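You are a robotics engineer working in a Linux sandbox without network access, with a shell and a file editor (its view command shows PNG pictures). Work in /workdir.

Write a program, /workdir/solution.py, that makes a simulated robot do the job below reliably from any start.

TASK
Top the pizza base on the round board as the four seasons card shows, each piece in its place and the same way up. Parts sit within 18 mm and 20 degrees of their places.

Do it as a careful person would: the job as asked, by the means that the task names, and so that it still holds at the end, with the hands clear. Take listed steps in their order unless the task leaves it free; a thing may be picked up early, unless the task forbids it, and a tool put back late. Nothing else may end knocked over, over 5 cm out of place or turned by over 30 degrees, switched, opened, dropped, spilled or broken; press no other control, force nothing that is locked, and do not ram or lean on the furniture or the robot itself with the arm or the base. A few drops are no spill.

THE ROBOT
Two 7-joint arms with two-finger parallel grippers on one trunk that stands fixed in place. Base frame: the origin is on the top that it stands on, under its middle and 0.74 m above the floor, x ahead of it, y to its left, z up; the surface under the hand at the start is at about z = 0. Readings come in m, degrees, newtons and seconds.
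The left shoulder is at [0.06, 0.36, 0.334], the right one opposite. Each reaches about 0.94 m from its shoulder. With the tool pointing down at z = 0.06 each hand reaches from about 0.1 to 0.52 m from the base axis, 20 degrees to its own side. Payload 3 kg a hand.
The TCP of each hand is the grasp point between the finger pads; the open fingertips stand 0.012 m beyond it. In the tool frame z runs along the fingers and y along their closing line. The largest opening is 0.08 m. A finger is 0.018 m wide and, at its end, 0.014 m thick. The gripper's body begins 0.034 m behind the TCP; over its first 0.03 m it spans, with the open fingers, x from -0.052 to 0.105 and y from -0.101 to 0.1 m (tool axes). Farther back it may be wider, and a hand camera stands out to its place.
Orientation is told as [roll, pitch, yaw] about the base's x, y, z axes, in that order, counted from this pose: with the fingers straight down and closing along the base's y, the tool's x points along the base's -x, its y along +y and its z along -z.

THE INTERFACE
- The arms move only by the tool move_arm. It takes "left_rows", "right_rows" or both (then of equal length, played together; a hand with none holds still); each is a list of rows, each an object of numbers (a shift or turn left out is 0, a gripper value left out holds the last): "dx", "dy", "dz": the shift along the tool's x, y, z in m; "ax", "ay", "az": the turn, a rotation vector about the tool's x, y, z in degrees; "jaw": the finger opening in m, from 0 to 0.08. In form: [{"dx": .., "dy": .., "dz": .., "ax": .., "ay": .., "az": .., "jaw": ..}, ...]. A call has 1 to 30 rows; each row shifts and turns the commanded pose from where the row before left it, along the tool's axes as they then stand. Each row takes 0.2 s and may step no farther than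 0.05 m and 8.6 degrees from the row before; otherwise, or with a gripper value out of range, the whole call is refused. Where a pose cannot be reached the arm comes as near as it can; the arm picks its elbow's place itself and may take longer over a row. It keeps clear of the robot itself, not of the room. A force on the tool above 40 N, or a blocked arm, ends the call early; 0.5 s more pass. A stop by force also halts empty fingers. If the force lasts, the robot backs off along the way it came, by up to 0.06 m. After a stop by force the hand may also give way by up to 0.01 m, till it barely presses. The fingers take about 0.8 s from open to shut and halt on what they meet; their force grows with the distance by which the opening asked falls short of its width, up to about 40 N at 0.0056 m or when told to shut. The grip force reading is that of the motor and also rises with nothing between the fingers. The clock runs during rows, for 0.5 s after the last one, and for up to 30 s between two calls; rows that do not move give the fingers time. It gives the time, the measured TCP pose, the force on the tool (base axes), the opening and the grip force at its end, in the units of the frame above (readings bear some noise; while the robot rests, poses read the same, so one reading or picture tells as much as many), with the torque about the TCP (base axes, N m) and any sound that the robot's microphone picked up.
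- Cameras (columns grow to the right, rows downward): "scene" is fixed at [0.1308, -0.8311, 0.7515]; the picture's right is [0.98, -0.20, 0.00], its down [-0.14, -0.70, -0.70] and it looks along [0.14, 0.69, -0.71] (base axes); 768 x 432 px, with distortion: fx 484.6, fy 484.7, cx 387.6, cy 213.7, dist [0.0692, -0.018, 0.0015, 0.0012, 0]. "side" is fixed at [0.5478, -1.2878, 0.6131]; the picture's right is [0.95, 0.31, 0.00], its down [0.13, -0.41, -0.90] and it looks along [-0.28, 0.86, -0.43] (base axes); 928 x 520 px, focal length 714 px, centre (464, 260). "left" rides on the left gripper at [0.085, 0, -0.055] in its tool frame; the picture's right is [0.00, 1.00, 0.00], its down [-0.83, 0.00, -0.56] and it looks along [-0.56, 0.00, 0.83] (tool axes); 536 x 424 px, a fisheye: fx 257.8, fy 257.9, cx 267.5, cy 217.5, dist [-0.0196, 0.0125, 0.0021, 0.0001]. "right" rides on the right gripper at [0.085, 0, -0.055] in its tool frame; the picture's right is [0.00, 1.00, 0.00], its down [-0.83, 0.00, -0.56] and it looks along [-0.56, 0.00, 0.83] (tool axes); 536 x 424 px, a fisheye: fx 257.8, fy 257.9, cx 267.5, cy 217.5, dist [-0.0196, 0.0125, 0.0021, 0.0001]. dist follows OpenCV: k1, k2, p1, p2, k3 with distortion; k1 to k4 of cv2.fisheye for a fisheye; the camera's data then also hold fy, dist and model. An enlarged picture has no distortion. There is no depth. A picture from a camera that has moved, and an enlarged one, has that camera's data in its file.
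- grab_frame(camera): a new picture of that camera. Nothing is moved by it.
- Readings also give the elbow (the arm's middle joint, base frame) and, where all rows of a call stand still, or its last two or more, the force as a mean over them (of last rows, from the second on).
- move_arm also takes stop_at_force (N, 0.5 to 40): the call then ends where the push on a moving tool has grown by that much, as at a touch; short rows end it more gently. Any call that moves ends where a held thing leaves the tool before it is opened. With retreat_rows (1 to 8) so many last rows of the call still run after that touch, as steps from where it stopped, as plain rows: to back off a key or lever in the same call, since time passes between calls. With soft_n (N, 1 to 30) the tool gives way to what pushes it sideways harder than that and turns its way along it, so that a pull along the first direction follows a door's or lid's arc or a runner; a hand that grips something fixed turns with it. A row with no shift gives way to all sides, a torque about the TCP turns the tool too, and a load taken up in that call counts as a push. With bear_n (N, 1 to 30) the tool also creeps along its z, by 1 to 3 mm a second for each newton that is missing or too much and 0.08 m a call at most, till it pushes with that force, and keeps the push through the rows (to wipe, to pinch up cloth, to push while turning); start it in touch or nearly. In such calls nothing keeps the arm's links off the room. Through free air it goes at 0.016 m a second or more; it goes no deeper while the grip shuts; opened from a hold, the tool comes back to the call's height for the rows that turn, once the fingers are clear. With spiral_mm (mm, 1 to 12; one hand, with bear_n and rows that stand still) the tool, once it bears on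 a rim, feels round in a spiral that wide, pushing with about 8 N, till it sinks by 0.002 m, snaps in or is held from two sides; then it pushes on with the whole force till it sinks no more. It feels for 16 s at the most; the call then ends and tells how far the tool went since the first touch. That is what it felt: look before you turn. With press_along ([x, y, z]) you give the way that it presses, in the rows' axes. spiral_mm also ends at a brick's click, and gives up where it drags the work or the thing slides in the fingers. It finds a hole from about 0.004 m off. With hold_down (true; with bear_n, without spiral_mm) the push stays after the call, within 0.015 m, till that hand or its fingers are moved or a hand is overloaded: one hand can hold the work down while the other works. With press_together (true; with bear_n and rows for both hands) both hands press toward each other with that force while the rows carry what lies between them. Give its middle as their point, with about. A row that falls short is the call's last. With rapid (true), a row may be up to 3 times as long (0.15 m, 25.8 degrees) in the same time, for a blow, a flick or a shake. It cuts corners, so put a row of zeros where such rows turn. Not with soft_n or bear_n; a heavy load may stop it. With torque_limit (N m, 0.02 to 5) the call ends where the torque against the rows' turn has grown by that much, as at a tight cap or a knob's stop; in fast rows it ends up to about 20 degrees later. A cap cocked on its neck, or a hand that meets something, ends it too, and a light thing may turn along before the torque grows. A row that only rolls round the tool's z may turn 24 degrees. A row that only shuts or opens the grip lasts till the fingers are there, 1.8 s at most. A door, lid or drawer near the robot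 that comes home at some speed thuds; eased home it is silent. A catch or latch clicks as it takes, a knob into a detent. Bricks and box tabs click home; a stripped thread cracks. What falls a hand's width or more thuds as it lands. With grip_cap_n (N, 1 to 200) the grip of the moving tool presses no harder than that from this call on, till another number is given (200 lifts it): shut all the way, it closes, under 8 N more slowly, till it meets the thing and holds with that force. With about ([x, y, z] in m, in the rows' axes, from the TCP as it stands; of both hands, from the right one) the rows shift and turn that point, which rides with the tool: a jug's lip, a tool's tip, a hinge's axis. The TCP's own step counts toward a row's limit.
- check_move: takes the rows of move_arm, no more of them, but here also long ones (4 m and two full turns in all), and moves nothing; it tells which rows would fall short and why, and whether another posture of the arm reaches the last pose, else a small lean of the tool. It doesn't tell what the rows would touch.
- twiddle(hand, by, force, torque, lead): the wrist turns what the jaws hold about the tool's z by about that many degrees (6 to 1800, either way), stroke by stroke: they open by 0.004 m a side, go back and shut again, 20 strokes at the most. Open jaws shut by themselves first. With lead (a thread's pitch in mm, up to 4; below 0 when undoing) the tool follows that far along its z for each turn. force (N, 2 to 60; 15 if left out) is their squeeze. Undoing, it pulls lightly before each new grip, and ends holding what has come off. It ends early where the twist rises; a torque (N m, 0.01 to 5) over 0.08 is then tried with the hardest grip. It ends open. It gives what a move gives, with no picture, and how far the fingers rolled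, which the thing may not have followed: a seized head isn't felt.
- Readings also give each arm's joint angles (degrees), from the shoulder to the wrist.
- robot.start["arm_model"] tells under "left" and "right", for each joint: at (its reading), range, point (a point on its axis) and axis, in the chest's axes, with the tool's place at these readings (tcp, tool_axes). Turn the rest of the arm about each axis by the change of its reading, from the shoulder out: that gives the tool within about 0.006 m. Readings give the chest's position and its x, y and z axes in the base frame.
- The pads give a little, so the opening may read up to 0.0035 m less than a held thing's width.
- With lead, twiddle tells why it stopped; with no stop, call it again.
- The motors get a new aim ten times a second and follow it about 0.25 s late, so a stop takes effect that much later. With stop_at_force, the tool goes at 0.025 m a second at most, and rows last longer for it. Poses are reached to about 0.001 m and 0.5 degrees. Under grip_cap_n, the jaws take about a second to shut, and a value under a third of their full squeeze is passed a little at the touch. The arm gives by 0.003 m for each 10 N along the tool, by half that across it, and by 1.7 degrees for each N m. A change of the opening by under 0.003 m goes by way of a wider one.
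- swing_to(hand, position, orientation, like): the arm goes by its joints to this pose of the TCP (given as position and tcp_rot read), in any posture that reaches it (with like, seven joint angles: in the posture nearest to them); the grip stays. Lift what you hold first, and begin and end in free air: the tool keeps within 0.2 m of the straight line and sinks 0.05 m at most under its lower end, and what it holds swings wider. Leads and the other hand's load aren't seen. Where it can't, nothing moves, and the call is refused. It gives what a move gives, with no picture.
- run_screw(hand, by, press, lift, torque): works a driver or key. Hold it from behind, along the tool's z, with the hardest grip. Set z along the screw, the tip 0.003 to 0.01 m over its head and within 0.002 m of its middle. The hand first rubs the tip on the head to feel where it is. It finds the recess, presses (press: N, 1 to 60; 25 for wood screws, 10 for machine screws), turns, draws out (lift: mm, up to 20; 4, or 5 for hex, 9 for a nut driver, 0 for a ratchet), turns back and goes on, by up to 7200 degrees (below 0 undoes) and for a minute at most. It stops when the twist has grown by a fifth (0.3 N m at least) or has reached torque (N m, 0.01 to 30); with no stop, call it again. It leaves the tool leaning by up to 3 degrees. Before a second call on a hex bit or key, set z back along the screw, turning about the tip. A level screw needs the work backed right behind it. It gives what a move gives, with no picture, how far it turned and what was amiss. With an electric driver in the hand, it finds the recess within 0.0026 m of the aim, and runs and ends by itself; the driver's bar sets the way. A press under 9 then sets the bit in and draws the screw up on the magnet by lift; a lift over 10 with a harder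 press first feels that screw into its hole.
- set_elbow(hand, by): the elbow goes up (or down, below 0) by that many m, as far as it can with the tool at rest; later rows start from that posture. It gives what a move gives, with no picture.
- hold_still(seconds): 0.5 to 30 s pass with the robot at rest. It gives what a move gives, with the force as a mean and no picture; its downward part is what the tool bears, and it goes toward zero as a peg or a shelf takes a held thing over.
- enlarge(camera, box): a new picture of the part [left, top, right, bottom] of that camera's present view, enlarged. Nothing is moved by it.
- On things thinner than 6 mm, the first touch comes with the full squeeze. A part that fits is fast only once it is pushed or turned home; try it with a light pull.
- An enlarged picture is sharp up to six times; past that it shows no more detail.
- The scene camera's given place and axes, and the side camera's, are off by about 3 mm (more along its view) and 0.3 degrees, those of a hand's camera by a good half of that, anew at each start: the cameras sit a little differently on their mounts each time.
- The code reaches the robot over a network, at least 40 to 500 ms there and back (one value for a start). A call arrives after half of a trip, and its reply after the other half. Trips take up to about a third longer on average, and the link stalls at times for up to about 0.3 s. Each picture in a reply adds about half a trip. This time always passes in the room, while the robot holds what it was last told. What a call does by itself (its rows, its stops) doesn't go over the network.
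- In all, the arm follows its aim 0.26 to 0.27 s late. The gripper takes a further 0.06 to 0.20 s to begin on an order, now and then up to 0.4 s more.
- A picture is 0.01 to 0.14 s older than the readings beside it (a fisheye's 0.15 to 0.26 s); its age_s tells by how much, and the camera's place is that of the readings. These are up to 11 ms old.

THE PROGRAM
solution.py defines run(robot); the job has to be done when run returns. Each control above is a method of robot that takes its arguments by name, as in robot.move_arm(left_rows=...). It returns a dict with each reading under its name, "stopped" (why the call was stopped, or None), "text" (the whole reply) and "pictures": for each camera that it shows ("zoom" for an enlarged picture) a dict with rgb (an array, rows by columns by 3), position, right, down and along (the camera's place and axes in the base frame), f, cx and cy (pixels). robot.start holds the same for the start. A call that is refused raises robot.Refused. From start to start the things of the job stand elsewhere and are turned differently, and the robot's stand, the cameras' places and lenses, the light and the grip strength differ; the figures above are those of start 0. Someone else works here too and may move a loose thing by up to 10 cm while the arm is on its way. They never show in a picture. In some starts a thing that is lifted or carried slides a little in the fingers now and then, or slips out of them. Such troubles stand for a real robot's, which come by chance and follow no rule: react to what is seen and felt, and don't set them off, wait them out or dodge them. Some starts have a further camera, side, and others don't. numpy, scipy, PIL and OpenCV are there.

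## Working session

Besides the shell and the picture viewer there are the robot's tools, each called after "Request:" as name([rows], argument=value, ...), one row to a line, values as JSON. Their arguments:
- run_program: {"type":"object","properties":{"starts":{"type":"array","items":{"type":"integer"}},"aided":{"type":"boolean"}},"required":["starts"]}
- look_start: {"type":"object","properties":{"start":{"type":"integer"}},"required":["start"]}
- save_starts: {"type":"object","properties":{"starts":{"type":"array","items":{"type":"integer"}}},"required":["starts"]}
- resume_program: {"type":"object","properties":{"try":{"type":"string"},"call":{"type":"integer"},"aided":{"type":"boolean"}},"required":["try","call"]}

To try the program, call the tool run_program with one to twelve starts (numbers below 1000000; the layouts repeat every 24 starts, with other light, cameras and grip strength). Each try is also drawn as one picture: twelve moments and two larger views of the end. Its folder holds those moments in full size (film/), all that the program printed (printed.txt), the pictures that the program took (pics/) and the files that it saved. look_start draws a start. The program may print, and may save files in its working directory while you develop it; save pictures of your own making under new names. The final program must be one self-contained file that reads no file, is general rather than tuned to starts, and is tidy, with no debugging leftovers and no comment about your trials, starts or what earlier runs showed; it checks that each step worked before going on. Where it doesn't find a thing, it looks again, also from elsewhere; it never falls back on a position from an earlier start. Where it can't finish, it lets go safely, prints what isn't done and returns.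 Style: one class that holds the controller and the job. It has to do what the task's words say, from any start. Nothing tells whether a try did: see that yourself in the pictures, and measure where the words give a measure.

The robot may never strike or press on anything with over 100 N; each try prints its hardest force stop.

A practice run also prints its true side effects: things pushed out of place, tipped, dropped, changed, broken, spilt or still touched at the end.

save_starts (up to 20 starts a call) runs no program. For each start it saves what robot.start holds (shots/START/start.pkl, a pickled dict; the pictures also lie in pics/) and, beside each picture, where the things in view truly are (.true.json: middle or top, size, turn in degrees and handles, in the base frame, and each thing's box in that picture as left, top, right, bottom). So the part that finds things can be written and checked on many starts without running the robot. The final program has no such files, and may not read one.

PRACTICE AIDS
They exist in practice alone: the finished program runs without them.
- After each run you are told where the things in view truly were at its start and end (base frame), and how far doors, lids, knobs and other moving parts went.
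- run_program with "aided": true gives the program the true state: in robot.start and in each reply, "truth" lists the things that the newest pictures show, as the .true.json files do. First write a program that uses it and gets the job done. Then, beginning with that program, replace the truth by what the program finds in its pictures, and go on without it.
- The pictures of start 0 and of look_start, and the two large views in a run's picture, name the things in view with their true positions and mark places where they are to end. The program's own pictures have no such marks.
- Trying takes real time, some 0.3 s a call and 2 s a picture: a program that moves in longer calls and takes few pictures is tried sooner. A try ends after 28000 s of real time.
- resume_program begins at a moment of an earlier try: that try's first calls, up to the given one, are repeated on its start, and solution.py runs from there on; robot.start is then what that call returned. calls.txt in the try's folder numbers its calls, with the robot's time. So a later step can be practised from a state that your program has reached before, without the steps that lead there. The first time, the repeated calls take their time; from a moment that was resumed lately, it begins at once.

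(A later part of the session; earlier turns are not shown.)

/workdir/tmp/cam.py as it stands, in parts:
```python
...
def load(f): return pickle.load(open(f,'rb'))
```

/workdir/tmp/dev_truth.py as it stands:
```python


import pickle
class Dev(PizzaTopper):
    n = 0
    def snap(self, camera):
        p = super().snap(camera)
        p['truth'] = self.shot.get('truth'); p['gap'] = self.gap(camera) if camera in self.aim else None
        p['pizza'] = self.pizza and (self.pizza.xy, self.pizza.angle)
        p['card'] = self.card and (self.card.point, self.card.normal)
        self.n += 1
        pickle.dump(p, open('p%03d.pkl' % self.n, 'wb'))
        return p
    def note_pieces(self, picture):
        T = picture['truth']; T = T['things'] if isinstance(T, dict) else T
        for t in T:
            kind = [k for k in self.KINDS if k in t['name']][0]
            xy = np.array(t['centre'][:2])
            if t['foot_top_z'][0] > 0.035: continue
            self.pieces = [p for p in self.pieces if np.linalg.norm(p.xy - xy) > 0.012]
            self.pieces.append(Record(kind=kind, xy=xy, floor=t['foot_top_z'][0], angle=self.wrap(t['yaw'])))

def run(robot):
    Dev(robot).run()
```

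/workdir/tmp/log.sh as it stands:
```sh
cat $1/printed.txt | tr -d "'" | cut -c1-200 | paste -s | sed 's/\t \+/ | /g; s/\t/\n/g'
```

```bash
cd /workdir; for s in 71 26 27; do echo "== $s"; bash tmp/log.sh runs/014_start$s | head -7 | cut -c1-260; done; for s in 28 41; do echo "== $s"; grep -n -i "force\|stopp" runs/014_start$s/calls.txt | grep -v "stop_at_force" | cut -c1-300| head; bash tmp/log.sh runs/014_start$s | head -6 | cut -c1-260; done; head -30 runs/014_start71/calls.txt | cut -c1-250
```

```text
== 71
mozz [-32. -32.] right [ 0.262 -0.406] cost 3.77 lean 30 hold 0.0015 take_yaw 0 lay_yaw -40 lay_z 0.0238 | floor 0.0082 gap 0.0318 8.8 [-0.2 -0.5  0.7] None [15.4, 11.5, -22.4, 167.8, 1.0, 31.4, -8.8] | lay 0.031 [-0.4  0.2 -0.4] False
mozz [ 32. -32.] right [ 0.262 -0.47 ] cost 3 lean 24 hold 0.0015 take_yaw 0 lay_yaw -40 lay_z 0.0223 | floor 0.0083 gap 0.0324 7.7 [ 0.1 -0.4  0. ] None [5.7, 11.5, -27.5, 168.7, -9.9, 23.8, -12.9] | lay 0.0316 [ 0.6  0.4 -0.2] False
mozz [-32.  32.] left [0.196 0.023] cost 2.41 lean 0 hold 0.002 take_yaw -32 lay_yaw 0 lay_z 0.026 | floor 0.0083 gap 0.0333 9.2 [ 0.7 -0.2  0.5] None [63.8, 17.8, 2.2, 159.3, -6.7, 3.1, 40.3] | lay 0.026 [ 0.3 -0.2  0.5] True
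mozz [32. 32.] left [0.192 0.087] cost 2.2 lean 0 hold 0.002 take_yaw 0 lay_yaw 0 lay_z 0.026 | floor 0.0083 gap 0.0315 9.7 [ 0.1  0.4 -0.2] None [65.0, 14.9, -2.8, 169.3, -7.8, -4.4, 70.2] | lay 0.029 [0.9 1.5 0.3] False
saus [ 63. -63.] right [ 0.46 -0.46] cost 0.24 lean 0 hold 0.0015 take_yaw 0 lay_yaw -36 lay_z 0.022 | floor 0.0202 gap 0.0 12.9 [ 0.8  1.  -1.1] None [19.6, 22.5, -25.0, 148.8, 41.5, 14.2, -44.3] | lay 0.0 [0.7 0.6 0.1] False
saus [ 26. -85.] right [ 0.443 -0.434] cost 2.71 lean 0 hold 0.004 take_yaw 24 lay_yaw -52 lay_z 0.026 | floor 0.0082 gap 0.0271 6.6 [ 0.  -0.1  0.6] None [29.3, 24.0, -28.7, 150.7, 53.7, 13.6, -74.3] | lay 0.0271 [ 0.3 -0.8 -0.2] False
saus [ 85. -26.] right [ 0.394 -0.463] cost 2.2 lean 0 hold 0.004 take_yaw 0 lay_yaw 0 lay_z 0.026 | floor 0.0082 gap 0.028 6.2 [-0.1 -1.   0.1] None [114.6, -23.0, -146.9, 155.3, -68.0, 13.5, 33.0] | lay 0.028 [ 0.2 -0.8  0.5] False
== 26
mozz [ 32. -33.] right [ 0.267 -0.422] cost 3.03 lean 24 hold 0.0015 take_yaw -8 lay_yaw -36 lay_z 0.0223 | floor 0.0082 gap 0.03 7.1 [-0.7  0.7  0.2] None [-23.8, 9.4, 6.3, 169.8, -11.7, 25.3, 2.3] | lay 0.0298 [-0.5  0.8  2.3] True
mozz [-32. -33.] left [0.283 0.044] cost 2.2 lean 0 hold 0.002 take_yaw 0 lay_yaw 0 lay_z 0.026 | floor 0.0082 gap 0.0323 8.7 [-0.8 -0.7 -0.2] None [54.0, 19.5, 0.3, 155.5, -2.9, 5.0, 57.1]
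SETBACK the left hand stopped on its way: stopped in row 3 (left hand): the held thing left the tool; the commanded pose is now the measured one [ 0.282  0.043  0.053 -0.1   -0.2  ]
mozz [32. 32.] left [0.282 0.045] cost 2.39 lean 0 hold 0.002 take_yaw -28 lay_yaw 0 lay_z 0.026 | floor 0.0085 gap 0.0338 7.7 [ 0.8  0.6 -0.4] None [52.1, 19.4, 1.3, 155.7, -5.9, 5.1, 31.2] | lay 0.0335 [ 0.8  0.4 -0.5] False
mozz [-32.  32.] left [0.283 0.108] cost 2.2 lean 0 hold 0.002 take_yaw 0 lay_yaw 0 lay_z 0.026 | floor 0.0085 gap 0.0327 7.6 [ 0.7  0.  -0.4] None [48.8, 16.5, 0.2, 163.8, 2.5, -0.3, 46.8]
SETBACK the left hand stopped on its way: stopped in row 5 (left hand): the held thing left the tool; the commanded pose is now the measured one [0.293 0.08  0.071 0.4   0.3  ]
saus [ 63. -64.] right [ 0.398 -0.481] cost 0.366 lean 0 hold 0.0015 take_yaw 0 lay_yaw -36 lay_z 0.022 | floor 0.0085 gap 0.028 8.0 [-0.2  0.3  0.1] None [-16.1, 17.8, -0.5, 160.0, 13.5, 2.2, -30.0] | lay 0.028 [-0.5 -0.4  0.2] False
== 27
mozz [-32. -32.] right [ 0.235 -0.42 ] cost 4.03 lean 36 hold 0.0015 take_yaw 0 lay_yaw 44 lay_z 0.022 | floor 0.0083 gap 0.0349 2.7 [ 0.   0.1 -0. ] None [-23.8, 12.0, 7.9, 167.1, -18.2, 37.6, 2.2] | lay 0.0322 [ 0.  -0.1 -0.3] False
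mozz [ 32. -32.] left [0.269 0.051] cost 2.2 lean 0 hold 0.002 take_yaw 0 lay_yaw 0 lay_z 0.026 | floor 0.0083 gap 0.0341 5.7 [-0.9  0.4 -0.2] None [53.0, 18.5, 1.5, 158.1, -5.4, 3.2, 59.8] | lay 0.0324 [-0.5  0.   1.2] False
mozz [-32.  32.] left [0.277 0.115] cost 2.36 lean 0 hold 0.002 take_yaw 0 lay_yaw 0 lay_z 0.026 | floor 0.0209 gap 0.0 13.3 [-0.5  0.6 -0.2] None [48.4, 12.7, -1.2, 166.4, -5.3, 1.0, 52.6] | lay 0.0 [-1.4  1.1 -1.3] False
mozz [32. 32.] left [0.292 0.064] cost 2.2 lean 0 hold 0.002 take_yaw 0 lay_yaw 0 lay_z 0.026 | floor 0.0083 gap 0.0337 6.8 [-0.3  0.4 -0.2] None [50.9, 18.7, 0.0, 157.3, -5.6, 4.1, 56.4] | lay 0.0326 [-1.3 -0.1 -0.5] True
saus [ 63. -63.] right [ 0.436 -0.457] cost 0.24 lean 0 hold 0.0015 take_yaw 0 lay_yaw -36 lay_z 0.022 | floor 0.0083 gap 0.0273 6.8 [ 0.1  0.  -0.4] None [-20.6, 19.9, 3.1, 154.8, -13.7, 5.5, -4.0] | lay 0.0273 [-0.9 -0.4 -0.5] True
saus [ 27. -86.] right [ 0.371 -0.466] cost 3.28 lean 0 hold 0.004 take_yaw 0 lay_yaw 76 lay_z 0.027 | floor 0.0084 gap 0.0277 7.0 [-1.2  0.1  0.2] None [-17.7, 15.4, 1.4, 165.5, 10.1, -1.0, -26.5] | lay 0.0277 [-1.4 -0.2  0.8] False
saus [ 86. -26.] right [ 0.306 -0.475] cost 3.3 lean 12 hold 0.0028 take_yaw 0 lay_yaw 12 lay_z 0.026 | floor 0.0086 gap 0.0277 7.6 [-0.9  0.1 -0.8] None [-27.8, 11.3, -1.1, 168.0, -27.2, 12.2, -1.8] | lay 0.0277 [-1.   0.2  0.1] False
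== 28
mozz [ 32. -32.] right [ 0.233 -0.421] cost 3.38 lean 36 hold 0.0015 take_yaw 0 lay_yaw -44 lay_z 0.022 | floor 0.0084 gap 0.0338 5.9 [-0.3  0.1 -0.3] None [-32.7, 12.5, 15.0, 167.1, -21.6, 38.1, 4.6] | lay 0.0324 [ 0.   0.2 -0.4] False
mozz [-32. -32.] left [0.248 0.035] cost 2.2 lean 0 hold 0.002 take_yaw 0 lay_yaw 0 lay_z 0.026 | floor 0.0081 gap 0.0345 3.3 [0.1 0.2 0.1] None [56.5, 18.8, 1.5, 157.3, -8.5, 4.0, 66.2] | lay 0.0326 [-0.4  0.6 -0.3] False
mozz [-32.  32.] left [0.248 0.099] cost 2.2 lean 0 hold 0.002 take_yaw 0 lay_yaw 0 lay_z 0.026 | floor 0.0082 gap 0.0333 2.6 [ 0.3 -0.6 -0.2] None [51.4, 15.8, -0.5, 165.9, -11.7, -1.4, 62.6] | lay 0.0327 [0.6 0.1 0.3] False
mozz [32. 32.] right [ 0.23  -0.485] cost 3.35 lean 30 hold 0.0015 take_yaw 0 lay_yaw 44 lay_z 0.022 | floor 0.0084 gap 0.0323 3.9 [-0.1  0.  -0.3] None [-29.7, 10.5, -1.9, 168.0, -30.3, 31.0, -1.6] | lay 0.0322 [ 0.3  0.5 -0.3] True
saus [ 63. -63.] right [ 0.428 -0.484] cost 0.34 lean 0 hold 0.0015 take_yaw 0 lay_yaw -36 lay_z 0.022 | floor 0.0085 gap 0.0285 6.8 [-0.6 -0.8 -0.6] None [-22.1, 19.7, 1.9, 155.2, -6.1, 5.1, -14.1] | lay 0.0285 [-0.4  0.3 -0.5] True
saus [ 26. -86.] right [ 0.362 -0.484] cost 2.91 lean 0 hold 0.004 take_yaw 0 lay_yaw 80 lay_z 0.026 | floor 0.0084 gap 0.0281 7.2 [ 0.2  0.  -0.3] None [-19.0, 15.6, 1.3, 165.2, 17.9, -0.8, -35.6] | lay 0.0281 [ 0.3 -0.4  0.8] False
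== 41
mozz [ 32. -32.] right [ 0.243 -0.401] cost 3.38 lean 36 hold 0.0015 take_yaw 0 lay_yaw -44 lay_z 0.022 | floor 0.0084 gap 0.0333 5.2 [ 0.   0.5 -0.6] None [-21.1, 12.4, 9.7, 166.5, -13.9, 37.7, 3.0] | lay 0.0327 [ 0.2  0.5 -0.9] True
mozz [-32. -32.] right [ 0.242 -0.466] cost 3.53 lean 30 hold 0.0015 take_yaw 0 lay_yaw 44 lay_z 0.022 | floor 0.0083 gap 0.0331 3.2 [ 0.8 -0.6  0.2] None [-23.3, 10.8, -2.6, 167.4, -23.8, 31.7, -2.4] | lay 0.033 [ 0.6  1.1 -0.2] False
mozz [-32.  32.] left [0.183 0.052] cost 2.39 lean 0 hold 0.002 take_yaw -28 lay_yaw 0 lay_z 0.026 | floor 0.0084 gap 0.0349 2.1 [-0.3 -0.8 -0.9] None [68.2, 16.4, 0.2, 164.5, 0.5, -0.8, 40.0] | lay 0.0314 [ 0.8 -0.5 -0.2] False
mozz [32. 32.] left [0.19  0.116] cost 3.33 lean 12 hold 0.0015 take_yaw -28 lay_yaw -48 lay_z 0.026 | floor 0.0081 gap 0.0335 2.2 [-0.2  0.   0.2] None [67.3, 12.0, -0.8, 166.5, 34.4, 13.6, 4.1] | lay 0.0295 [-0.   0.1 -0.7] False
saus [ 63. -63.] right [ 0.44  -0.459] cost 0.24 lean 0 hold 0.0015 take_yaw 0 lay_yaw -36 lay_z 0.022 | floor 0.0083 gap 0.0284 5.2 [-0.6 -0.1 -0.3] None [-17.5, 20.0, 1.6, 154.6, -5.0, 5.5, -10.9] | lay 0.0284 [-0.9 -0.2 -0.5] True
saus [ 26. -85.] right [ 0.374 -0.461] cost 3.12 lean 0 hold 0.004 take_yaw 0 lay_yaw 76 lay_z 0.0264 | floor 0.0082 gap 0.0285 4.7 [-1.4 -0.5  0.1] None [-12.1, 15.7, -0.7, 164.7, 18.9, 0.0, -31.7] | lay 0.0285 [-1.7 -0.2  1.3] False
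1 1.6 s move_arm
2 4.1 s move_arm
3 4.3 s grab_frame
4 6.3 s move_arm
5 6.5 s grab_frame
6 8.2 s move_arm
7 8.4 s grab_frame
8 11.0 s move_arm
9 11.2 s grab_frame
10 12.8 s move_arm
11 14.3 s move_arm
12 14.5 s grab_frame
13 16.2 s move_arm
14 16.4 s grab_frame
15 18.2 s move_arm
16 19.7 s move_arm
17 21.2 s move_arm
18 22.1 s move_arm
19 25.0 s move_arm
20 27.8 s move_arm
21 28.0 s grab_frame
22 29.6 s move_arm
23 31.5 s move_arm
24 32.7 s move_arm
25 34.0 s move_arm
26 35.1 s move_arm
27 36.8 s move_arm
28 37.0 s grab_frame
29 40.0 s move_arm
30 40.2 s grab_frame
```

```bash
cd /workdir && for s in 26 27 28 33 38 41 58 71; do echo "== $s"; bash tmp/log.sh runs/014_start$s | grep "^mozz" | sed 's/.*| floor/floor/' | cut -c1-45,100-; done
```

```text
== 26
floor 0.0082 gap 0.03 7.1 [-0.7  0.7  0.2] No0298 [-0.5  0.8  2.3] True
floor 0.0082 gap 0.0323 8.7 [-0.8 -0.7 -0.2] 
floor 0.0085 gap 0.0338 7.7 [ 0.8  0.6 -0.4] .0335 [ 0.8  0.4 -0.5] False
floor 0.0085 gap 0.0327 7.6 [ 0.7  0.  -0.4] 
== 27
floor 0.0083 gap 0.0349 2.7 [ 0.   0.1 -0. ]  0.0322 [ 0.  -0.1 -0.3] False
floor 0.0083 gap 0.0341 5.7 [-0.9  0.4 -0.2] .0324 [-0.5  0.   1.2] False
floor 0.0209 gap 0.0 13.3 [-0.5  0.6 -0.2] No0 [-1.4  1.1 -1.3] False
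floor 0.0083 gap 0.0337 6.8 [-0.3  0.4 -0.2] .0326 [-1.3 -0.1 -0.5] True
== 28
floor 0.0084 gap 0.0338 5.9 [-0.3  0.1 -0.3] y 0.0324 [ 0.   0.2 -0.4] False
floor 0.0081 gap 0.0345 3.3 [0.1 0.2 0.1] Non26 [-0.4  0.6 -0.3] False
floor 0.0082 gap 0.0333 2.6 [ 0.3 -0.6 -0.2] y 0.0327 [0.6 0.1 0.3] False
floor 0.0084 gap 0.0323 3.9 [-0.1  0.  -0.3] ay 0.0322 [ 0.3  0.5 -0.3] True
== 33
floor 0.0084 gap 0.0339 4.8 [-0.2  0.5  0.1]  0.0309 [-0.3 -0.8  2.3] True
floor 0.0083 gap 0.0326 7.5 [ 0.2 -0.1  0.5] .0299 [ 0.1 -1.   0.9] True
floor 0.0082 gap 0.0338 8.7 [-0.2  0.1  0. ]  0.0317 [-1.6 -1.   0.3] False
floor 0.0083 gap 0.034 6.3 [-0.2 -0.5 -0.4] Nay 0.0329 [-0.4  1.4 -0.9] False
== 38
floor 0.0084 gap 0.0312 8.1 [ 0.8  0.9 -0. ] 0.031 [-0.  -0.3  0.7] False
floor 0.0082 gap 0.0332 7.8 [ 0.1  0.1 -0.3]  0.031 [ 0.6 -0.   0.2] True
floor 0.0085 gap 0.0337 6.8 [0.4 0.  0.6] Non15 [-1.4  1.1  0.8] False
floor 0.0082 gap 0.0328 7.1 [-0.4  0.2  0.6]  0.0312 [0.9 0.2 0.6] True
== 41
floor 0.0084 gap 0.0333 5.2 [ 0.   0.5 -0.6]  0.0327 [ 0.2  0.5 -0.9] True
floor 0.0083 gap 0.0331 3.2 [ 0.8 -0.6  0.2] ay 0.033 [ 0.6  1.1 -0.2] False
floor 0.0084 gap 0.0349 2.1 [-0.3 -0.8 -0.9] .0314 [ 0.8 -0.5 -0.2] False
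floor 0.0081 gap 0.0335 2.2 [-0.2  0.   0.2] 0.0295 [-0.   0.1 -0.7] False
== 58
floor 0.0085 gap 0.0315 9.8 [-0.9  0.1 -0.7]  0.0306 [-0.8 -0.8  0. ] False
floor 0.0081 gap 0.035 3.1 [ 0.4 -0.8  0.3] Nay 0.0315 [-0.2 -1.   0.3] False
floor 0.0086 gap 0.0338 7.1 [ 0.3 -0.2 -1.1] 0.0317 [-0.4 -0.1 -0.1] False
floor 0.0086 gap 0.0345 1.9 [ 0.6 -0.4  0.2] 0.0311 [ 0.1 -0.8 -1.1] False
== 71
floor 0.0082 gap 0.0318 8.8 [-0.2 -0.5  0.7]  0.031 [-0.4  0.2 -0.4] False
floor 0.0083 gap 0.0324 7.7 [ 0.1 -0.4  0. ] y 0.0316 [ 0.6  0.4 -0.2] False
floor 0.0083 gap 0.0333 9.2 [ 0.7 -0.2  0.5] .026 [ 0.3 -0.2  0.5] True
floor 0.0083 gap 0.0315 9.7 [ 0.1  0.4 -0.2]  0.029 [0.9 1.5 0.3] False
```

```bash
cd /workdir && for s in 28 41; do echo "== $s"; bash tmp/log.sh runs/014_start$s | sed 's/cost.*take_yaw/ /' | cut -c1-200 | sed -n 5,20p; done; python - <<'E'
import pickle,glob
for d in sorted(glob.glob('runs/014_*')):
    seen=set()
    for f in sorted(glob.glob(d+'/p*.pkl')):
        p=pickle.load(open(f,'rb'))
        for t in p['truth']:
            if t['tilt']>3 and t['foot_top_z'][0]<0.035:
                k=(t['name'],tuple(t['centre']),t['tilt'],tuple(t['foot_top_z']))
                if k not in seen: seen.add(k); print(f,k)
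E
```

```text
== 28
saus [ 63. -63.] right [ 0.428 -0.484]   0 lay_yaw -36 lay_z 0.022 | floor 0.0085 gap 0.0285 6.8 [-0.6 -0.8 -0.6] None [-22.1, 19.7, 1.9, 155.2, -6.1, 5.1, -14.1] | lay 0.0285 [-0.4  0.3 -0.5] True
saus [ 26. -86.] right [ 0.362 -0.484]   0 lay_yaw 80 lay_z 0.026 | floor 0.0084 gap 0.0281 7.2 [ 0.2  0.  -0.3] None [-19.0, 15.6, 1.3, 165.2, 17.9, -0.8, -35.6] | lay 0.0281 [ 0.3 -0.4  0.8] False
saus [ 86. -26.] right [ 0.296 -0.484]   0 lay_yaw 20 lay_z 0.0262 | floor 0.0084 gap 0.0284 6.6 [-0.6  0.4  0.1] None [-25.1, 10.8, -5.7, 168.9, -26.6, 11.8, -4.1] | lay 0.0284 [-0.1 -0.1 -0.4] False
oliv [64. 63.] left [0.38  0.106]   47 lay_yaw -92.2 lay_z 0.024 | floor 0.0084 gap 0.0177 6.9 [-0.1 -0.5 -0.1] None [17.9, 21.5, 19.0, 149.8, 23.6, 12.5, 59.5] | lay 0.0177 [ 1.3  0.2 -0. ] False
oliv [86. 26.] left [0.446 0.109]   -6 lay_yaw 3.02 lay_z 0.026 | floor 0.0084 gap 0.0245 6.4 [-0.1 -0.1 -0.1] None [20.5, 24.8, 9.5, 142.1, -16.5, 14.0, 39.3] | lay 0.0245 [-0.2 -0.1  0.3] False
oliv [26. 86.] left [0.314 0.103]   10 lay_yaw -92.3 lay_z 0.026 | floor 0.0082 gap 0.0175 7.1 [0.  0.  0.5] None [38.2, 17.2, 3.2, 159.7, -15.7, 3.2, 67.0] | lay 0.0175 [ 1.2 -0.2  0.1] False
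mush [-63.  63.] left [0.314 0.039]   0 lay_yaw -36 lay_z 0.022 | floor 0.0084 gap 0.0302 6.4 [ 0.1 -0.3  0.2] None [38.8, 21.6, 8.2, 150.8, -21.4, 8.3, 67.7] | lay 0.03 [ 0.7  0.3 -0.2] True
mush [-86.  26.] left [0.38  0.042]   0 lay_yaw 12 lay_z 0.026 | floor 0.0084 gap 0.03 6.8 [-0.7  0.8 -0.7] None [26.3, 24.7, 15.2, 141.9, -7.1, 18.8, 47.7]
SETBACK the left hand stopped on its way: stopped in row 10 (left hand): the held thing left the tool; the commanded pose is now the measured one [ 0.365 -0.118  0.072  9.6    6.4  ]
mush [-26.  86.] left [ 0.381 -0.009]   -72 lay_yaw -100 lay_z 0.0261 | floor 0.0083 gap 0.0306 6.9 [ 0.1  0.3 -0.5] None [26.5, 28.7, 18.1, 136.0, -28.3, 18.5, -2.4] | lay 0.0306 [-0.1  1.   7. ] Tru
toma [-63. -63.] right [ 0.299 -0.42 ]   0 lay_yaw 28 lay_z 0.022 | floor 0.0082 gap 0.0289 5.9 [ 0.2 -0.7  0.2] None [-20.8, 10.3, 4.5, 168.6, -17.8, 19.2, 1.5] | lay 0.0289 [-0.9 -0.6  0.5] False
toma [-26. -85.] right [ 0.365 -0.42 ]   0 lay_yaw 100 lay_z 0.026 | floor 0.0082 gap 0.0286 6.2 [ 0.5  1.3 -0.1] None [-22.5, 15.2, 9.9, 157.7, -14.6, 25.8, 1.6] | lay 0.0285 [0.  0.4 0.5] False
toma [-85. -26.] right [ 0.431 -0.42 ]   0 lay_yaw 0 lay_z 0.026 | floor 0.0082 gap 0.0287 6.8 [-0.  -0.5 -0.2] None [-14.7, 20.2, 5.0, 146.5, -8.9, 31.4, -1.5] | lay 0.0287 [-0.3 -0.2  0. ] False
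== 41
saus [ 63. -63.] right [ 0.44  -0.459]   0 lay_yaw -36 lay_z 0.022 | floor 0.0083 gap 0.0284 5.2 [-0.6 -0.1 -0.3] None [-17.5, 20.0, 1.6, 154.6, -5.0, 5.5, -10.9] | lay 0.0284 [-0.9 -0.2 -0.5] True
saus [ 26. -85.] right [ 0.374 -0.461]   0 lay_yaw 76 lay_z 0.0264 | floor 0.0082 gap 0.0285 4.7 [-1.4 -0.5  0.1] None [-12.1, 15.7, -0.7, 164.7, 18.9, 0.0, -31.7] | lay 0.0285 [-1.7 -0.2  1.3] False
saus [ 85. -26.] right [ 0.308 -0.463]   0 lay_yaw 12 lay_z 0.026 | floor 0.0085 gap 0.0287 5.5 [ 0.  -0.5 -0.8] None [-17.8, 11.1, -6.3, 168.6, -17.1, 12.1, -6.8] | lay 0.0287 [ 0.  -0.1 -0.5] True
oliv [63. 63.] left [0.388 0.105]   -102 lay_yaw -89.8 lay_z 0.025 | floor 0.0082 gap 0.0177 6.9 [1.1 0.2 0.4] None [70.5, 23.9, -25.5, 148.1, 21.6, 14.8, -76.4] | lay 0.0177 [ 1.1  0.9 -0. ] True
oliv [85. 26.] left [0.322 0.108]   41 lay_yaw -88.7 lay_z 0.0273 | floor 0.0082 gap 0.0174 6.7 [-0.3  1.2  0.5] None [85.7, 21.9, -28.8, 154.5, 60.0, 12.2, 40.4] | lay 0.0174 [-0.6  0.4 -1.1] False
oliv [26. 85.] left [0.256 0.112]   4 lay_yaw -91.9 lay_z 0.026 | floor 0.0083 gap 0.0006 0.0 [ 0.2  0.1 -0.4] None [70.3, 16.2, -5.0, 162.8, 55.6, 1.7, 13.9] | lay 0.0006 [ 0.8 -1.  -0.2] False
mush [-63.  63.] left [0.315 0.045]   0 lay_yaw -36 lay_z 0.022 | floor 0.0083 gap 0.0302 6.4 [-0.3  0.3  0.3] None [76.7, 22.8, -17.4, 149.9, 38.8, 10.5, 22.5] | lay 0.0302 [ 1.4 -0.5 -0.2] True
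mush [-85.  26.] left [0.249 0.049]   0 lay_yaw 12 lay_z 0.0264 | floor 0.0082 gap 0.0305 6.8 [-0.7 -0.2 -0.2] None [78.5, 18.4, -10.9, 157.4, 37.3, 5.7, 30.8] | lay 0.0305 [-0.3 -0.1 -0. ] False
mush [-26.  86.] left [0.381 0.041]   0 lay_yaw -104 lay_z 0.027 | floor 0.0083 gap 0.0304 6.4 [ 0.5 -0.9 -0.5] None [70.3, 26.1, -19.4, 142.1, 33.3, 15.6, 20.2] | lay 0.0304 [ 0.3 -1.2  0.2] False
toma [-63. -64.] right [ 0.309 -0.399]   0 lay_yaw 28 lay_z 0.022 | floor 0.0083 gap 0.0289 6.6 [-1.   0.1  0. ] None [-9.4, 10.5, 0.0, 167.9, -8.7, 19.6, -0.6] | lay 0.0289 [0.2 1.  0.6] False
toma [-26. -85.] right [ 0.375 -0.397]   0 lay_yaw 92 lay_z 0.026 | floor 0.0084 gap 0.0289 6.2 [ 0.   0.9 -0.2] None [-9.1, 14.3, 1.7, 160.7, -6.4, 16.9, -1.4] | lay 0.0289 [ 0.1 -0.3  0.2] False
toma [-85. -26.] right [ 0.441 -0.395]   0 lay_yaw -8 lay_z 0.026 | floor 0.0085 gap 0.0288 5.4 [-0.  -0.6 -0.3] None [-1.4, 20.6, -3.1, 145.4, -0.9, 31.7, -3.7] | lay 0.0288 [ 0.2  0.2 -0.7] False
runs/014_start28/p040.pkl ('mushroom cap', (0.381, -0.009, 0.01), 19, (-0.002, 0.023))
runs/014_start33/p043.pkl ('mushroom cap', (0.385, 0.0, 0.012), 41, (-0.008, 0.033))
```

View /workdir/runs/014_start28/film.png

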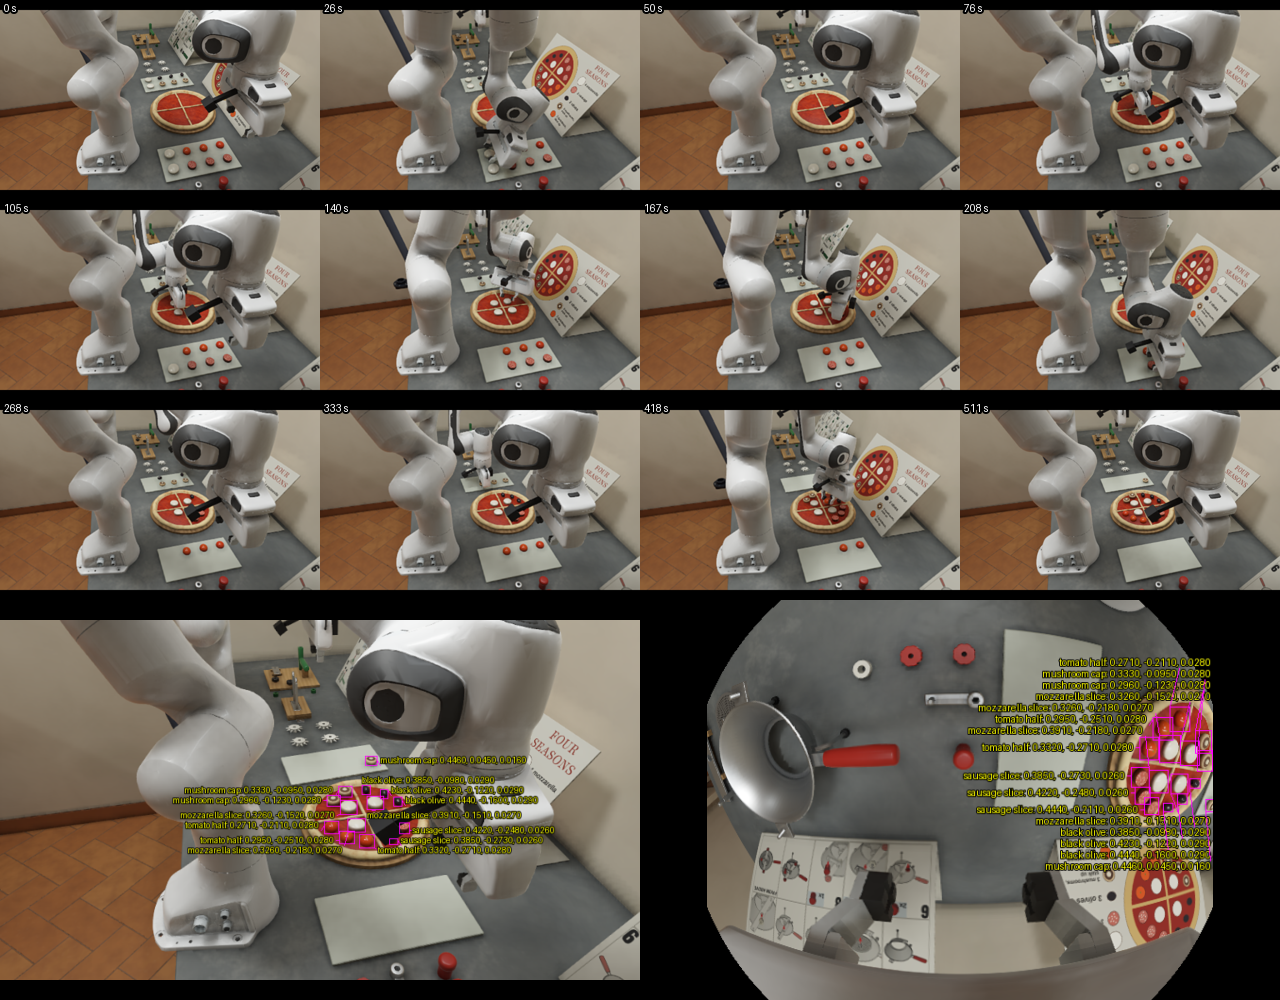

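```bash
cd /workdir && cat > tmp/dev_log.py <<'E'


import pickle, sys
class Logged:
    """Development only: writes every call to log.txt."""
    def __init__(self, robot):
        self._r = robot; self.start = robot.start; self.Refused = robot.Refused; self.n = 0
        self.f = open('log.txt', 'w')
    def __getattr__(self, name):
        fn = getattr(self._r, name)
        def call(**kw):
            self.n += 1
            fr = sys._getframe(1); chain = []
            while fr and len(chain) < 4:
                chain.append(fr.f_code.co_name); fr = fr.f_back
            try:
                out = fn(**kw)
            except self._r.Refused as e:
                self.f.write('%d %s REFUSED %s\n' % (self.n, name, e)); self.f.flush(); raise
            line = '%d %s %s' % (self.n, name, '<'.join(chain))
            hands = [h for h in ('left', 'right') if h + '_rows' in kw or kw.get('hand') == h]
            if 't' in out: line += ' t=%.1f' % out['t']
            for h in hands:
                if h + '_position' in out:
                    line += ' %s rows=%d pos=%s rot=%s F=%s gap=%.4f g=%.1f q=%s' % (h, len(kw.get(h + '_rows', [])), out[h + '_position'], out[h + '_tcp_rot'], out[h + '_contact_force'], out[h + '_finger_gap'], out[h + '_grip_force'], [round(a) for a in out[h + '_joint angles']])
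            line += ' ' + str({k: v for k, v in kw.items() if not k.endswith('rows')})
            if out.get('stopped'): line += ' STOP ' + str(out['stopped'])
            if name == 'check_move': line += ' ' + out['text'][:200]
            snd = [l for l in out.get('text', '').split('\n') if 'sound' in l.lower() or 'thud' in l.lower()]
            if snd: line += ' SOUND ' + str(snd)
            self.f.write(line + '\n'); self.f.flush()
            return out
        return call
E
sed -i 's/    Dev(robot).run()/    Dev(Logged(robot)).run()/' tmp/dev_truth.py
sed -i "s/^        print('   floor.*$//; s/^        print('   lay'.*$//; s/^                print(place.kind.*$//" src/h_job.py
cat src/[a-h]_*.py tmp/dev_log.py tmp/dev_truth.py > solution.py
```

```text
(no output)
```

Request:
run_program(starts=[28,41], aided=true)

```text
start 28: the program ran to its end; ended at 515 s after 276 calls; force stops 0; side effects: none; picture: runs/015_start28/film.png
truly, at the start (base frame, m): mozzarella slice middle [0.23, -0.485, 0.015], turned -90.0 degrees; sausage slice middle [0.296, -0.484, 0.014], turned -53.0 degrees; sausage slice middle [0.362, -0.484, 0.014], turned -16.0 degrees; sausage slice middle [0.428, -0.484, 0.014], turned 21.0 degrees; mozzarella slice middle [0.248, 0.099, 0.015], turned -27.0 degrees; black olive middle [0.314, 0.103, 0.017], turned 10.0 degrees; black olive middle [0.38, 0.106, 0.017], turned 47.0 degrees; black olive middle [0.446, 0.109, 0.017], turned 84.0 degrees; mozzarella slice middle [0.248, 0.035, 0.015], turned 33.0 degrees; mushroom cap middle [0.314, 0.039, 0.016], turned 70.0 degrees; mushroom cap middle [0.38, 0.042, 0.016], turned 107.0 degrees; mushroom cap middle [0.446, 0.045, 0.016], turned 144.0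 degrees; mozzarella slice middle [0.233, -0.421, 0.015], turned 90.0 degrees; tomato half middle [0.299, -0.42, 0.016], turned 127.0 degrees; tomato half middle [0.365, -0.42, 0.016], turned 164.0 degrees; tomato half middle [0.431, -0.42, 0.016], turned -159.0 degrees
truly, at the end (base frame, m): mozzarella slice middle [0.388, -0.15, 0.027], turned -45.0 degrees; sausage slice middle [0.441, -0.21, 0.026], turned -36.0 degrees; sausage slice middle [0.383, -0.271, 0.026], turned 65.0 degrees; sausage slice middle [0.419, -0.247, 0.026], turned -15.0 degrees; mozzarella slice middle [0.325, -0.152, 0.027], turned -27.0 degrees; black olive middle [0.314, 0.103, 0.017], turned 10.0 degrees; black olive middle [0.381, -0.097, 0.029], turned 90.0 degrees; black olive middle [0.443, -0.158, 0.029], turned 93.0 degrees; mozzarella slice middle [0.324, -0.218, 0.027], turned 34.0 degrees; mushroom cap middle [0.293, -0.122, 0.028], turned 35.0 degrees; mushroom cap middle [0.272, -0.158, 0.028], turned 124.0 degrees; mushroom cap middle [0.33, -0.098, 0.028], turned 44.0 degrees; mozzarella slice middle [0.389, -0.219, 0.027], turned 48.0 degrees; tomato half middle [0.296, -0.25, 0.028], turned 156.0 degrees; tomato half middle [0.33, -0.272, 0.028], turned -95.0 degrees; tomato half middle [0.412, -0.353, 0.008], turned -140.0 degrees
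SETBACK the right hand stopped on its way: stopped in row 10 (right hand): the held thing left the tool; the commanded pose is now the measured one [ 0.378 -0.232  0.072 -0.3   17.8  ]

start 41: the program ran to its end; ended at 474 s after 282 calls; force stops 1, the hardest at 40 N; side effects: none; picture: runs/015_start41/film.png
truly, at the start (base frame, m): mozzarella slice middle [0.242, -0.465, 0.015], turned -88.0 degrees; sausage slice middle [0.308, -0.463, 0.014], turned -51.0 degrees; sausage slice middle [0.374, -0.461, 0.014], turned -14.0 degrees; sausage slice middle [0.44, -0.459, 0.014], turned 23.0 degrees; mozzarella slice middle [0.19, 0.116, 0.015], turned -33.0 degrees; black olive middle [0.256, 0.112, 0.017], turned 4.0 degrees; black olive middle [0.322, 0.109, 0.017], turned 41.0 degrees; black olive middle [0.388, 0.105, 0.017], turned 78.0 degrees; mozzarella slice middle [0.183, 0.052, 0.015], turned 27.0 degrees; mushroom cap middle [0.249, 0.049, 0.016], turned 64.0 degrees; mushroom cap middle [0.315, 0.045, 0.016], turned 101.0 degrees; mushroom cap middle [0.381, 0.041, 0.016], turned 138.0 degrees; mozzarella slice middle [0.243, -0.401, 0.015], turned 92.0 degrees; tomato half middle [0.309, -0.399, 0.016], turned 129.0 degrees; tomato half middle [0.375, -0.397, 0.016], turned 166.0 degrees; tomato half middle [0.441, -0.395, 0.016], turned -157.0 degrees
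truly, at the end (base frame, m): mozzarella slice middle [0.326, -0.154, 0.027], turned -36.0 degrees; sausage slice middle [0.448, -0.215, 0.026], turned -35.0 degrees; sausage slice middle [0.387, -0.274, 0.026], turned 62.0 degrees; sausage slice middle [0.426, -0.253, 0.026], turned -13.0 degrees; mozzarella slice middle [0.19, 0.116, 0.015], turned -33.0 degrees; black olive middle [0.387, -0.105, 0.029], turned -90.0 degrees; black olive middle [0.447, -0.162, 0.029], turned -89.0 degrees; black olive middle [0.426, -0.126, 0.029], turned 91.0 degrees; mozzarella slice middle [0.391, -0.158, 0.027], turned 55.0 degrees; mushroom cap middle [0.276, -0.165, 0.028], turned 76.0 degrees; mushroom cap middle [0.297, -0.127, 0.028], turned 65.0 degrees; mushroom cap middle [0.335, -0.105, 0.028], turned 34.0 degrees; mozzarella slice middle [0.328, -0.224, 0.027], turned 145.0 degrees; tomato half middle [0.297, -0.252, 0.028], turned 157.0 degrees; tomato half middle [0.334, -0.275, 0.028], turned -102.0 degrees; tomato half middle [0.279, -0.216, 0.028], turned -165.0 degrees
```

```bash
cd /workdir && grep -h "STOP\|SOUND" runs/015_start41/log.txt | grep -v "grown\|touch" | cut -c1-420 | head; echo; grep -h STOP runs/015_start*/log.txt | sed 's/.*STOP//' | sed 's/[0-9.]\+/N/g' | sort | uniq -c; grep -h SOUND runs/015_start*/log.txt | cut -c1-500 | head -5;  python - <<'E'
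import pickle,glob
for d in sorted(glob.glob('runs/015_*')):
    seen=set()
    for f in sorted(glob.glob(d+'/p*.pkl')):
        p=pickle.load(open(f,'rb'))
        for t in p['truth']:
            if t['tilt']>3 and t['foot_top_z'][0]<0.035:
                k=(t['name'],tuple(t['centre']),t['tilt'],tuple(t['foot_top_z']))
                if k not in seen: seen.add(k); print(f,k)
E
```

```text
17 move_arm move<take<run<run t=23.8 right rows=7 pos=[0.2425, -0.4016, 0.0232] rot=[-0.1, 30.0, -8.1] F=[-0.5, 0.0, 0.0] gap=0.0518 g=0.0 q=[-22, 10, 8, 171, -9, 30, 3] {'stop_at_force': 2.5} STOP stopped in row 4 (right hand): the force on the tool changed by as much as was asked; the commanded pose now lies on the row's line, as far along as the tool got
33 move_arm move<take<run<run t=50.9 right rows=7 pos=[0.2417, -0.4658, 0.0233] rot=[0.2, 29.9, 0.2] F=[0.4, -0.4, 0.6] gap=0.0509 g=0.1 q=[-36, 11, 8, 167, -29, 32, 1] {'stop_at_force': 2.5} STOP stopped in row 4 (right hand): the force on the tool changed by as much as was asked; the commanded pose now lies on the row's line, as far along as the tool got
50 move_arm move<take<run<run t=82.3 left rows=7 pos=[0.1837, 0.0503, 0.0204] rot=[0.2, 0.0, -28.0] F=[-0.2, 0.1, 0.6] gap=0.0519 g=0.0 q=[68, 17, -1, 164, -3, -1, 42] {'stop_at_force': 2.5} STOP stopped in row 3 (left hand): the force on the tool changed by as much as was asked; the commanded pose now lies on the row's line, as far along as the tool got
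67 move_arm move<take<run<run t=112.2 right rows=7 pos=[0.2763, -0.4269, 0.0231] rot=[0.0, 24.0, -0.3] F=[-0.3, 1.2, 1.6] gap=0.0512 g=0.1 q=[-16, 10, -1, 168, -15, 25, -1] {'stop_at_force': 2.5} STOP stopped in row 3 (right hand): the force on the tool changed by as much as was asked; the commanded pose now lies on the row's line, as far along as the tool got
83 move_arm move<take<run<run t=139.1 right rows=7 pos=[0.4405, -0.4582, 0.0204] rot=[0.0, 0.0, 0.4] F=[0.8, 0.8, -0.4] gap=0.0445 g=0.1 q=[-15, 20, 0, 154, 0, 6, -15] {'stop_at_force': 2.5} STOP stopped in row 3 (right hand): the force on the tool passed its limit at 40 N (the readings are from after the stop); the commanded pose is now the measured one
99 move_arm move<take<run<run t=164.4 right rows=7 pos=[0.3741, -0.4606, 0.0203] rot=[-0.1, 0.2, -0.2] F=[-0.8, -0.3, -0.1] gap=0.0441 g=0.1 q=[-12, 17, 0, 164, 24, -1, -35] {'stop_at_force': 2.5} STOP stopped in row 4 (right hand): the force on the tool changed by as much as was asked; the commanded pose now lies on the row's line, as far along as the tool got
115 move_arm move<take<run<run t=192.0 right rows=7 pos=[0.3078, -0.463, 0.022] rot=[-0.1, 11.8, 0.1] F=[0.4, -0.6, 0.2] gap=0.0445 g=0.1 q=[-14, 12, -10, 169, -15, 11, -8] {'stop_at_force': 2.5} STOP stopped in row 4 (right hand): the force on the tool changed by as much as was asked; the commanded pose now lies on the row's line, as far along as the tool got
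132 move_arm move<take<run<run t=221.6 left rows=7 pos=[0.3893, 0.103, 0.0212] rot=[0.1, 5.6, -102.3] F=[-0.8, -0.2, 0.8] gap=0.0329 g=0.0 q=[65, 24, -21, 148, 16, 13, -73] {'stop_at_force': 2.5} STOP stopped in row 3 (left hand): the force on the tool changed by as much as was asked; the commanded pose now lies on the row's line, as far along as the tool got
138 move_arm move<lay<run<run t=233.4 left rows=6 pos=[0.4262, -0.1258, 0.0377] rot=[0.0, 6.2, -89.2] F=[-0.1, 0.7, 0.5] gap=0.0177 g=6.1 q=[76, 42, -22, 108, 18, 39, -46] {'stop_at_force': 2.5} STOP stopped in row 6 (left hand): the force on the tool changed by as much as was asked; the commanded pose now lies on the row's line, as far along as the tool got
148 move_arm move<take<run<run t=249.6 left rows=7 pos=[0.3207, 0.1086, 0.0205] rot=[-0.1, 0.0, 40.8] F=[-0.2, 0.2, 1.5] gap=0.0329 g=0.2 q=[83, 23, -25, 154, 62, 11, 39] {'stop_at_force': 2.5} STOP stopped in row 4 (left hand): the force on the tool changed by as much as was asked; the commanded pose now lies on the row's line, as far along as the tool got

     17  stopped in row N (left hand): the force on the tool changed by as much as was asked; the commanded pose now lies on the row's line, as far along as the tool got
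     19  stopped in row N (right hand): the force on the tool changed by as much as was asked; the commanded pose now lies on the row's line, as far along as the tool got
      1  stopped in row N (right hand): the force on the tool passed its limit at N N (the readings are from after the stop); the commanded pose is now the measured one
      1  stopped in row N (right hand): the held thing left the tool; the commanded pose is now the measured one
```

```bash
cd /workdir && python - <<'E'
import pickle
d=pickle.load(open('shots/0/start.pkl','rb'))
for h in ('left','right'):
    m=d['arm_model'][h]
    print(h, {k:v for k,v in m.items() if k!='joints'})
    for j in m.get('joints',[]): print('  ',j)
E
grep -h " right " runs/015_start41/log.txt | sed 's/.*q=//; s/\].*//' | tr -d '[' | awk -F, '{for(i=1;i<=7;i++){if(NR==1||$i<mn[i])mn[i]=$i;if(NR==1||$i>mx[i])mx[i]=$i}}END{for(i=1;i<=7;i++)print mn[i],mx[i]}'; sed -n 1,34p runs/014_start71/calls.txt >/dev/null; awk '{t=$2; if (t-p>4) print; p=t}' runs/014_start71/calls.txt runs/014_start58/calls.txt
```

```text
left {'at': [7.75, 31.74, 43.63, 92.18, -23.5, 65.6, 56.99], 'range': [[-164.0, 164.0], [-99.0, 99.0], [-164.0, 164.0], [6.0, 174.0], [-164.0, 164.0], [-33.0, 179.0], [-209.0, 119.0]], 'point': [[0.06, 0.36, 0.0], [0.06, 0.36, 0.0], [0.2247, 0.3376, 0.2688], [0.2674, 0.2743, 0.2374], [0.5027, -0.0271, 0.1477], [0.5027, -0.0271, 0.1477], [0.5507, -0.1009, 0.0408]], 'axis': [[0.0, 0.0, -1.0], [0.1349, 0.9909, 0.0], [-0.5213, 0.071, -0.8504], [0.6791, 0.638, -0.363], [-0.4966, 0.7635, 0.4129], [0.8383, 0.5452, 0.0001], [-0.0003, 0.0002, 1.0]], 'slides': [False, False, False, False, False, False, False], 'tcp': [0.5507, -0.1009, -0.0592], 'tool_axes': [[-1.0, -0.0005, -0.0003], [-0.0005, 1.0, -0.0002], [0.0003, -0.0002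, -1.0]]}
right {'at': [-14.16, -29.94, -0.14, 145.76, -0.08, 64.18, -14.27], 'range': [[-164.0, 164.0], [-99.0, 99.0], [-164.0, 164.0], [6.0, 174.0], [-164.0, 164.0], [-33.0, 179.0], [-209.0, 119.0]], 'point': [[0.06, -0.36, 0.0], [0.06, -0.36, 0.0], [-0.0929, -0.3214, 0.2739], [-0.0237, -0.3391, 0.315], [0.3462, -0.4331, 0.222], [0.3462, -0.4331, 0.222], [0.4315, -0.4548, 0.115]], 'axis': [[0.0, 0.0, 1.0], [0.2446, 0.9696, 0.0], [-0.4839, 0.1221, 0.8665], [0.2467, 0.9691, 0.0012], [0.8725, -0.2216, -0.4356], [0.2461, 0.9692, -0.0001], [0.0, -0.0001, -1.0]], 'slides': [False, False, False, False, False, False, False], 'tcp': [0.4315, -0.4548, 0.015], 'tool_axes': [[-1.0, -0.0005, 0.0], [-0.0005, 1.0, -0.0001], [0.0, -0.0001, -1.0]]}
-36 22
 -33  21
 -20  33
 137  172
 -61  31
 -1  56
 -68  64
167 249.6 s move_arm
69 95.6 s move_arm
128 179.0 s move_arm
144 202.3 s move_arm
151 214.2 s move_arm
```

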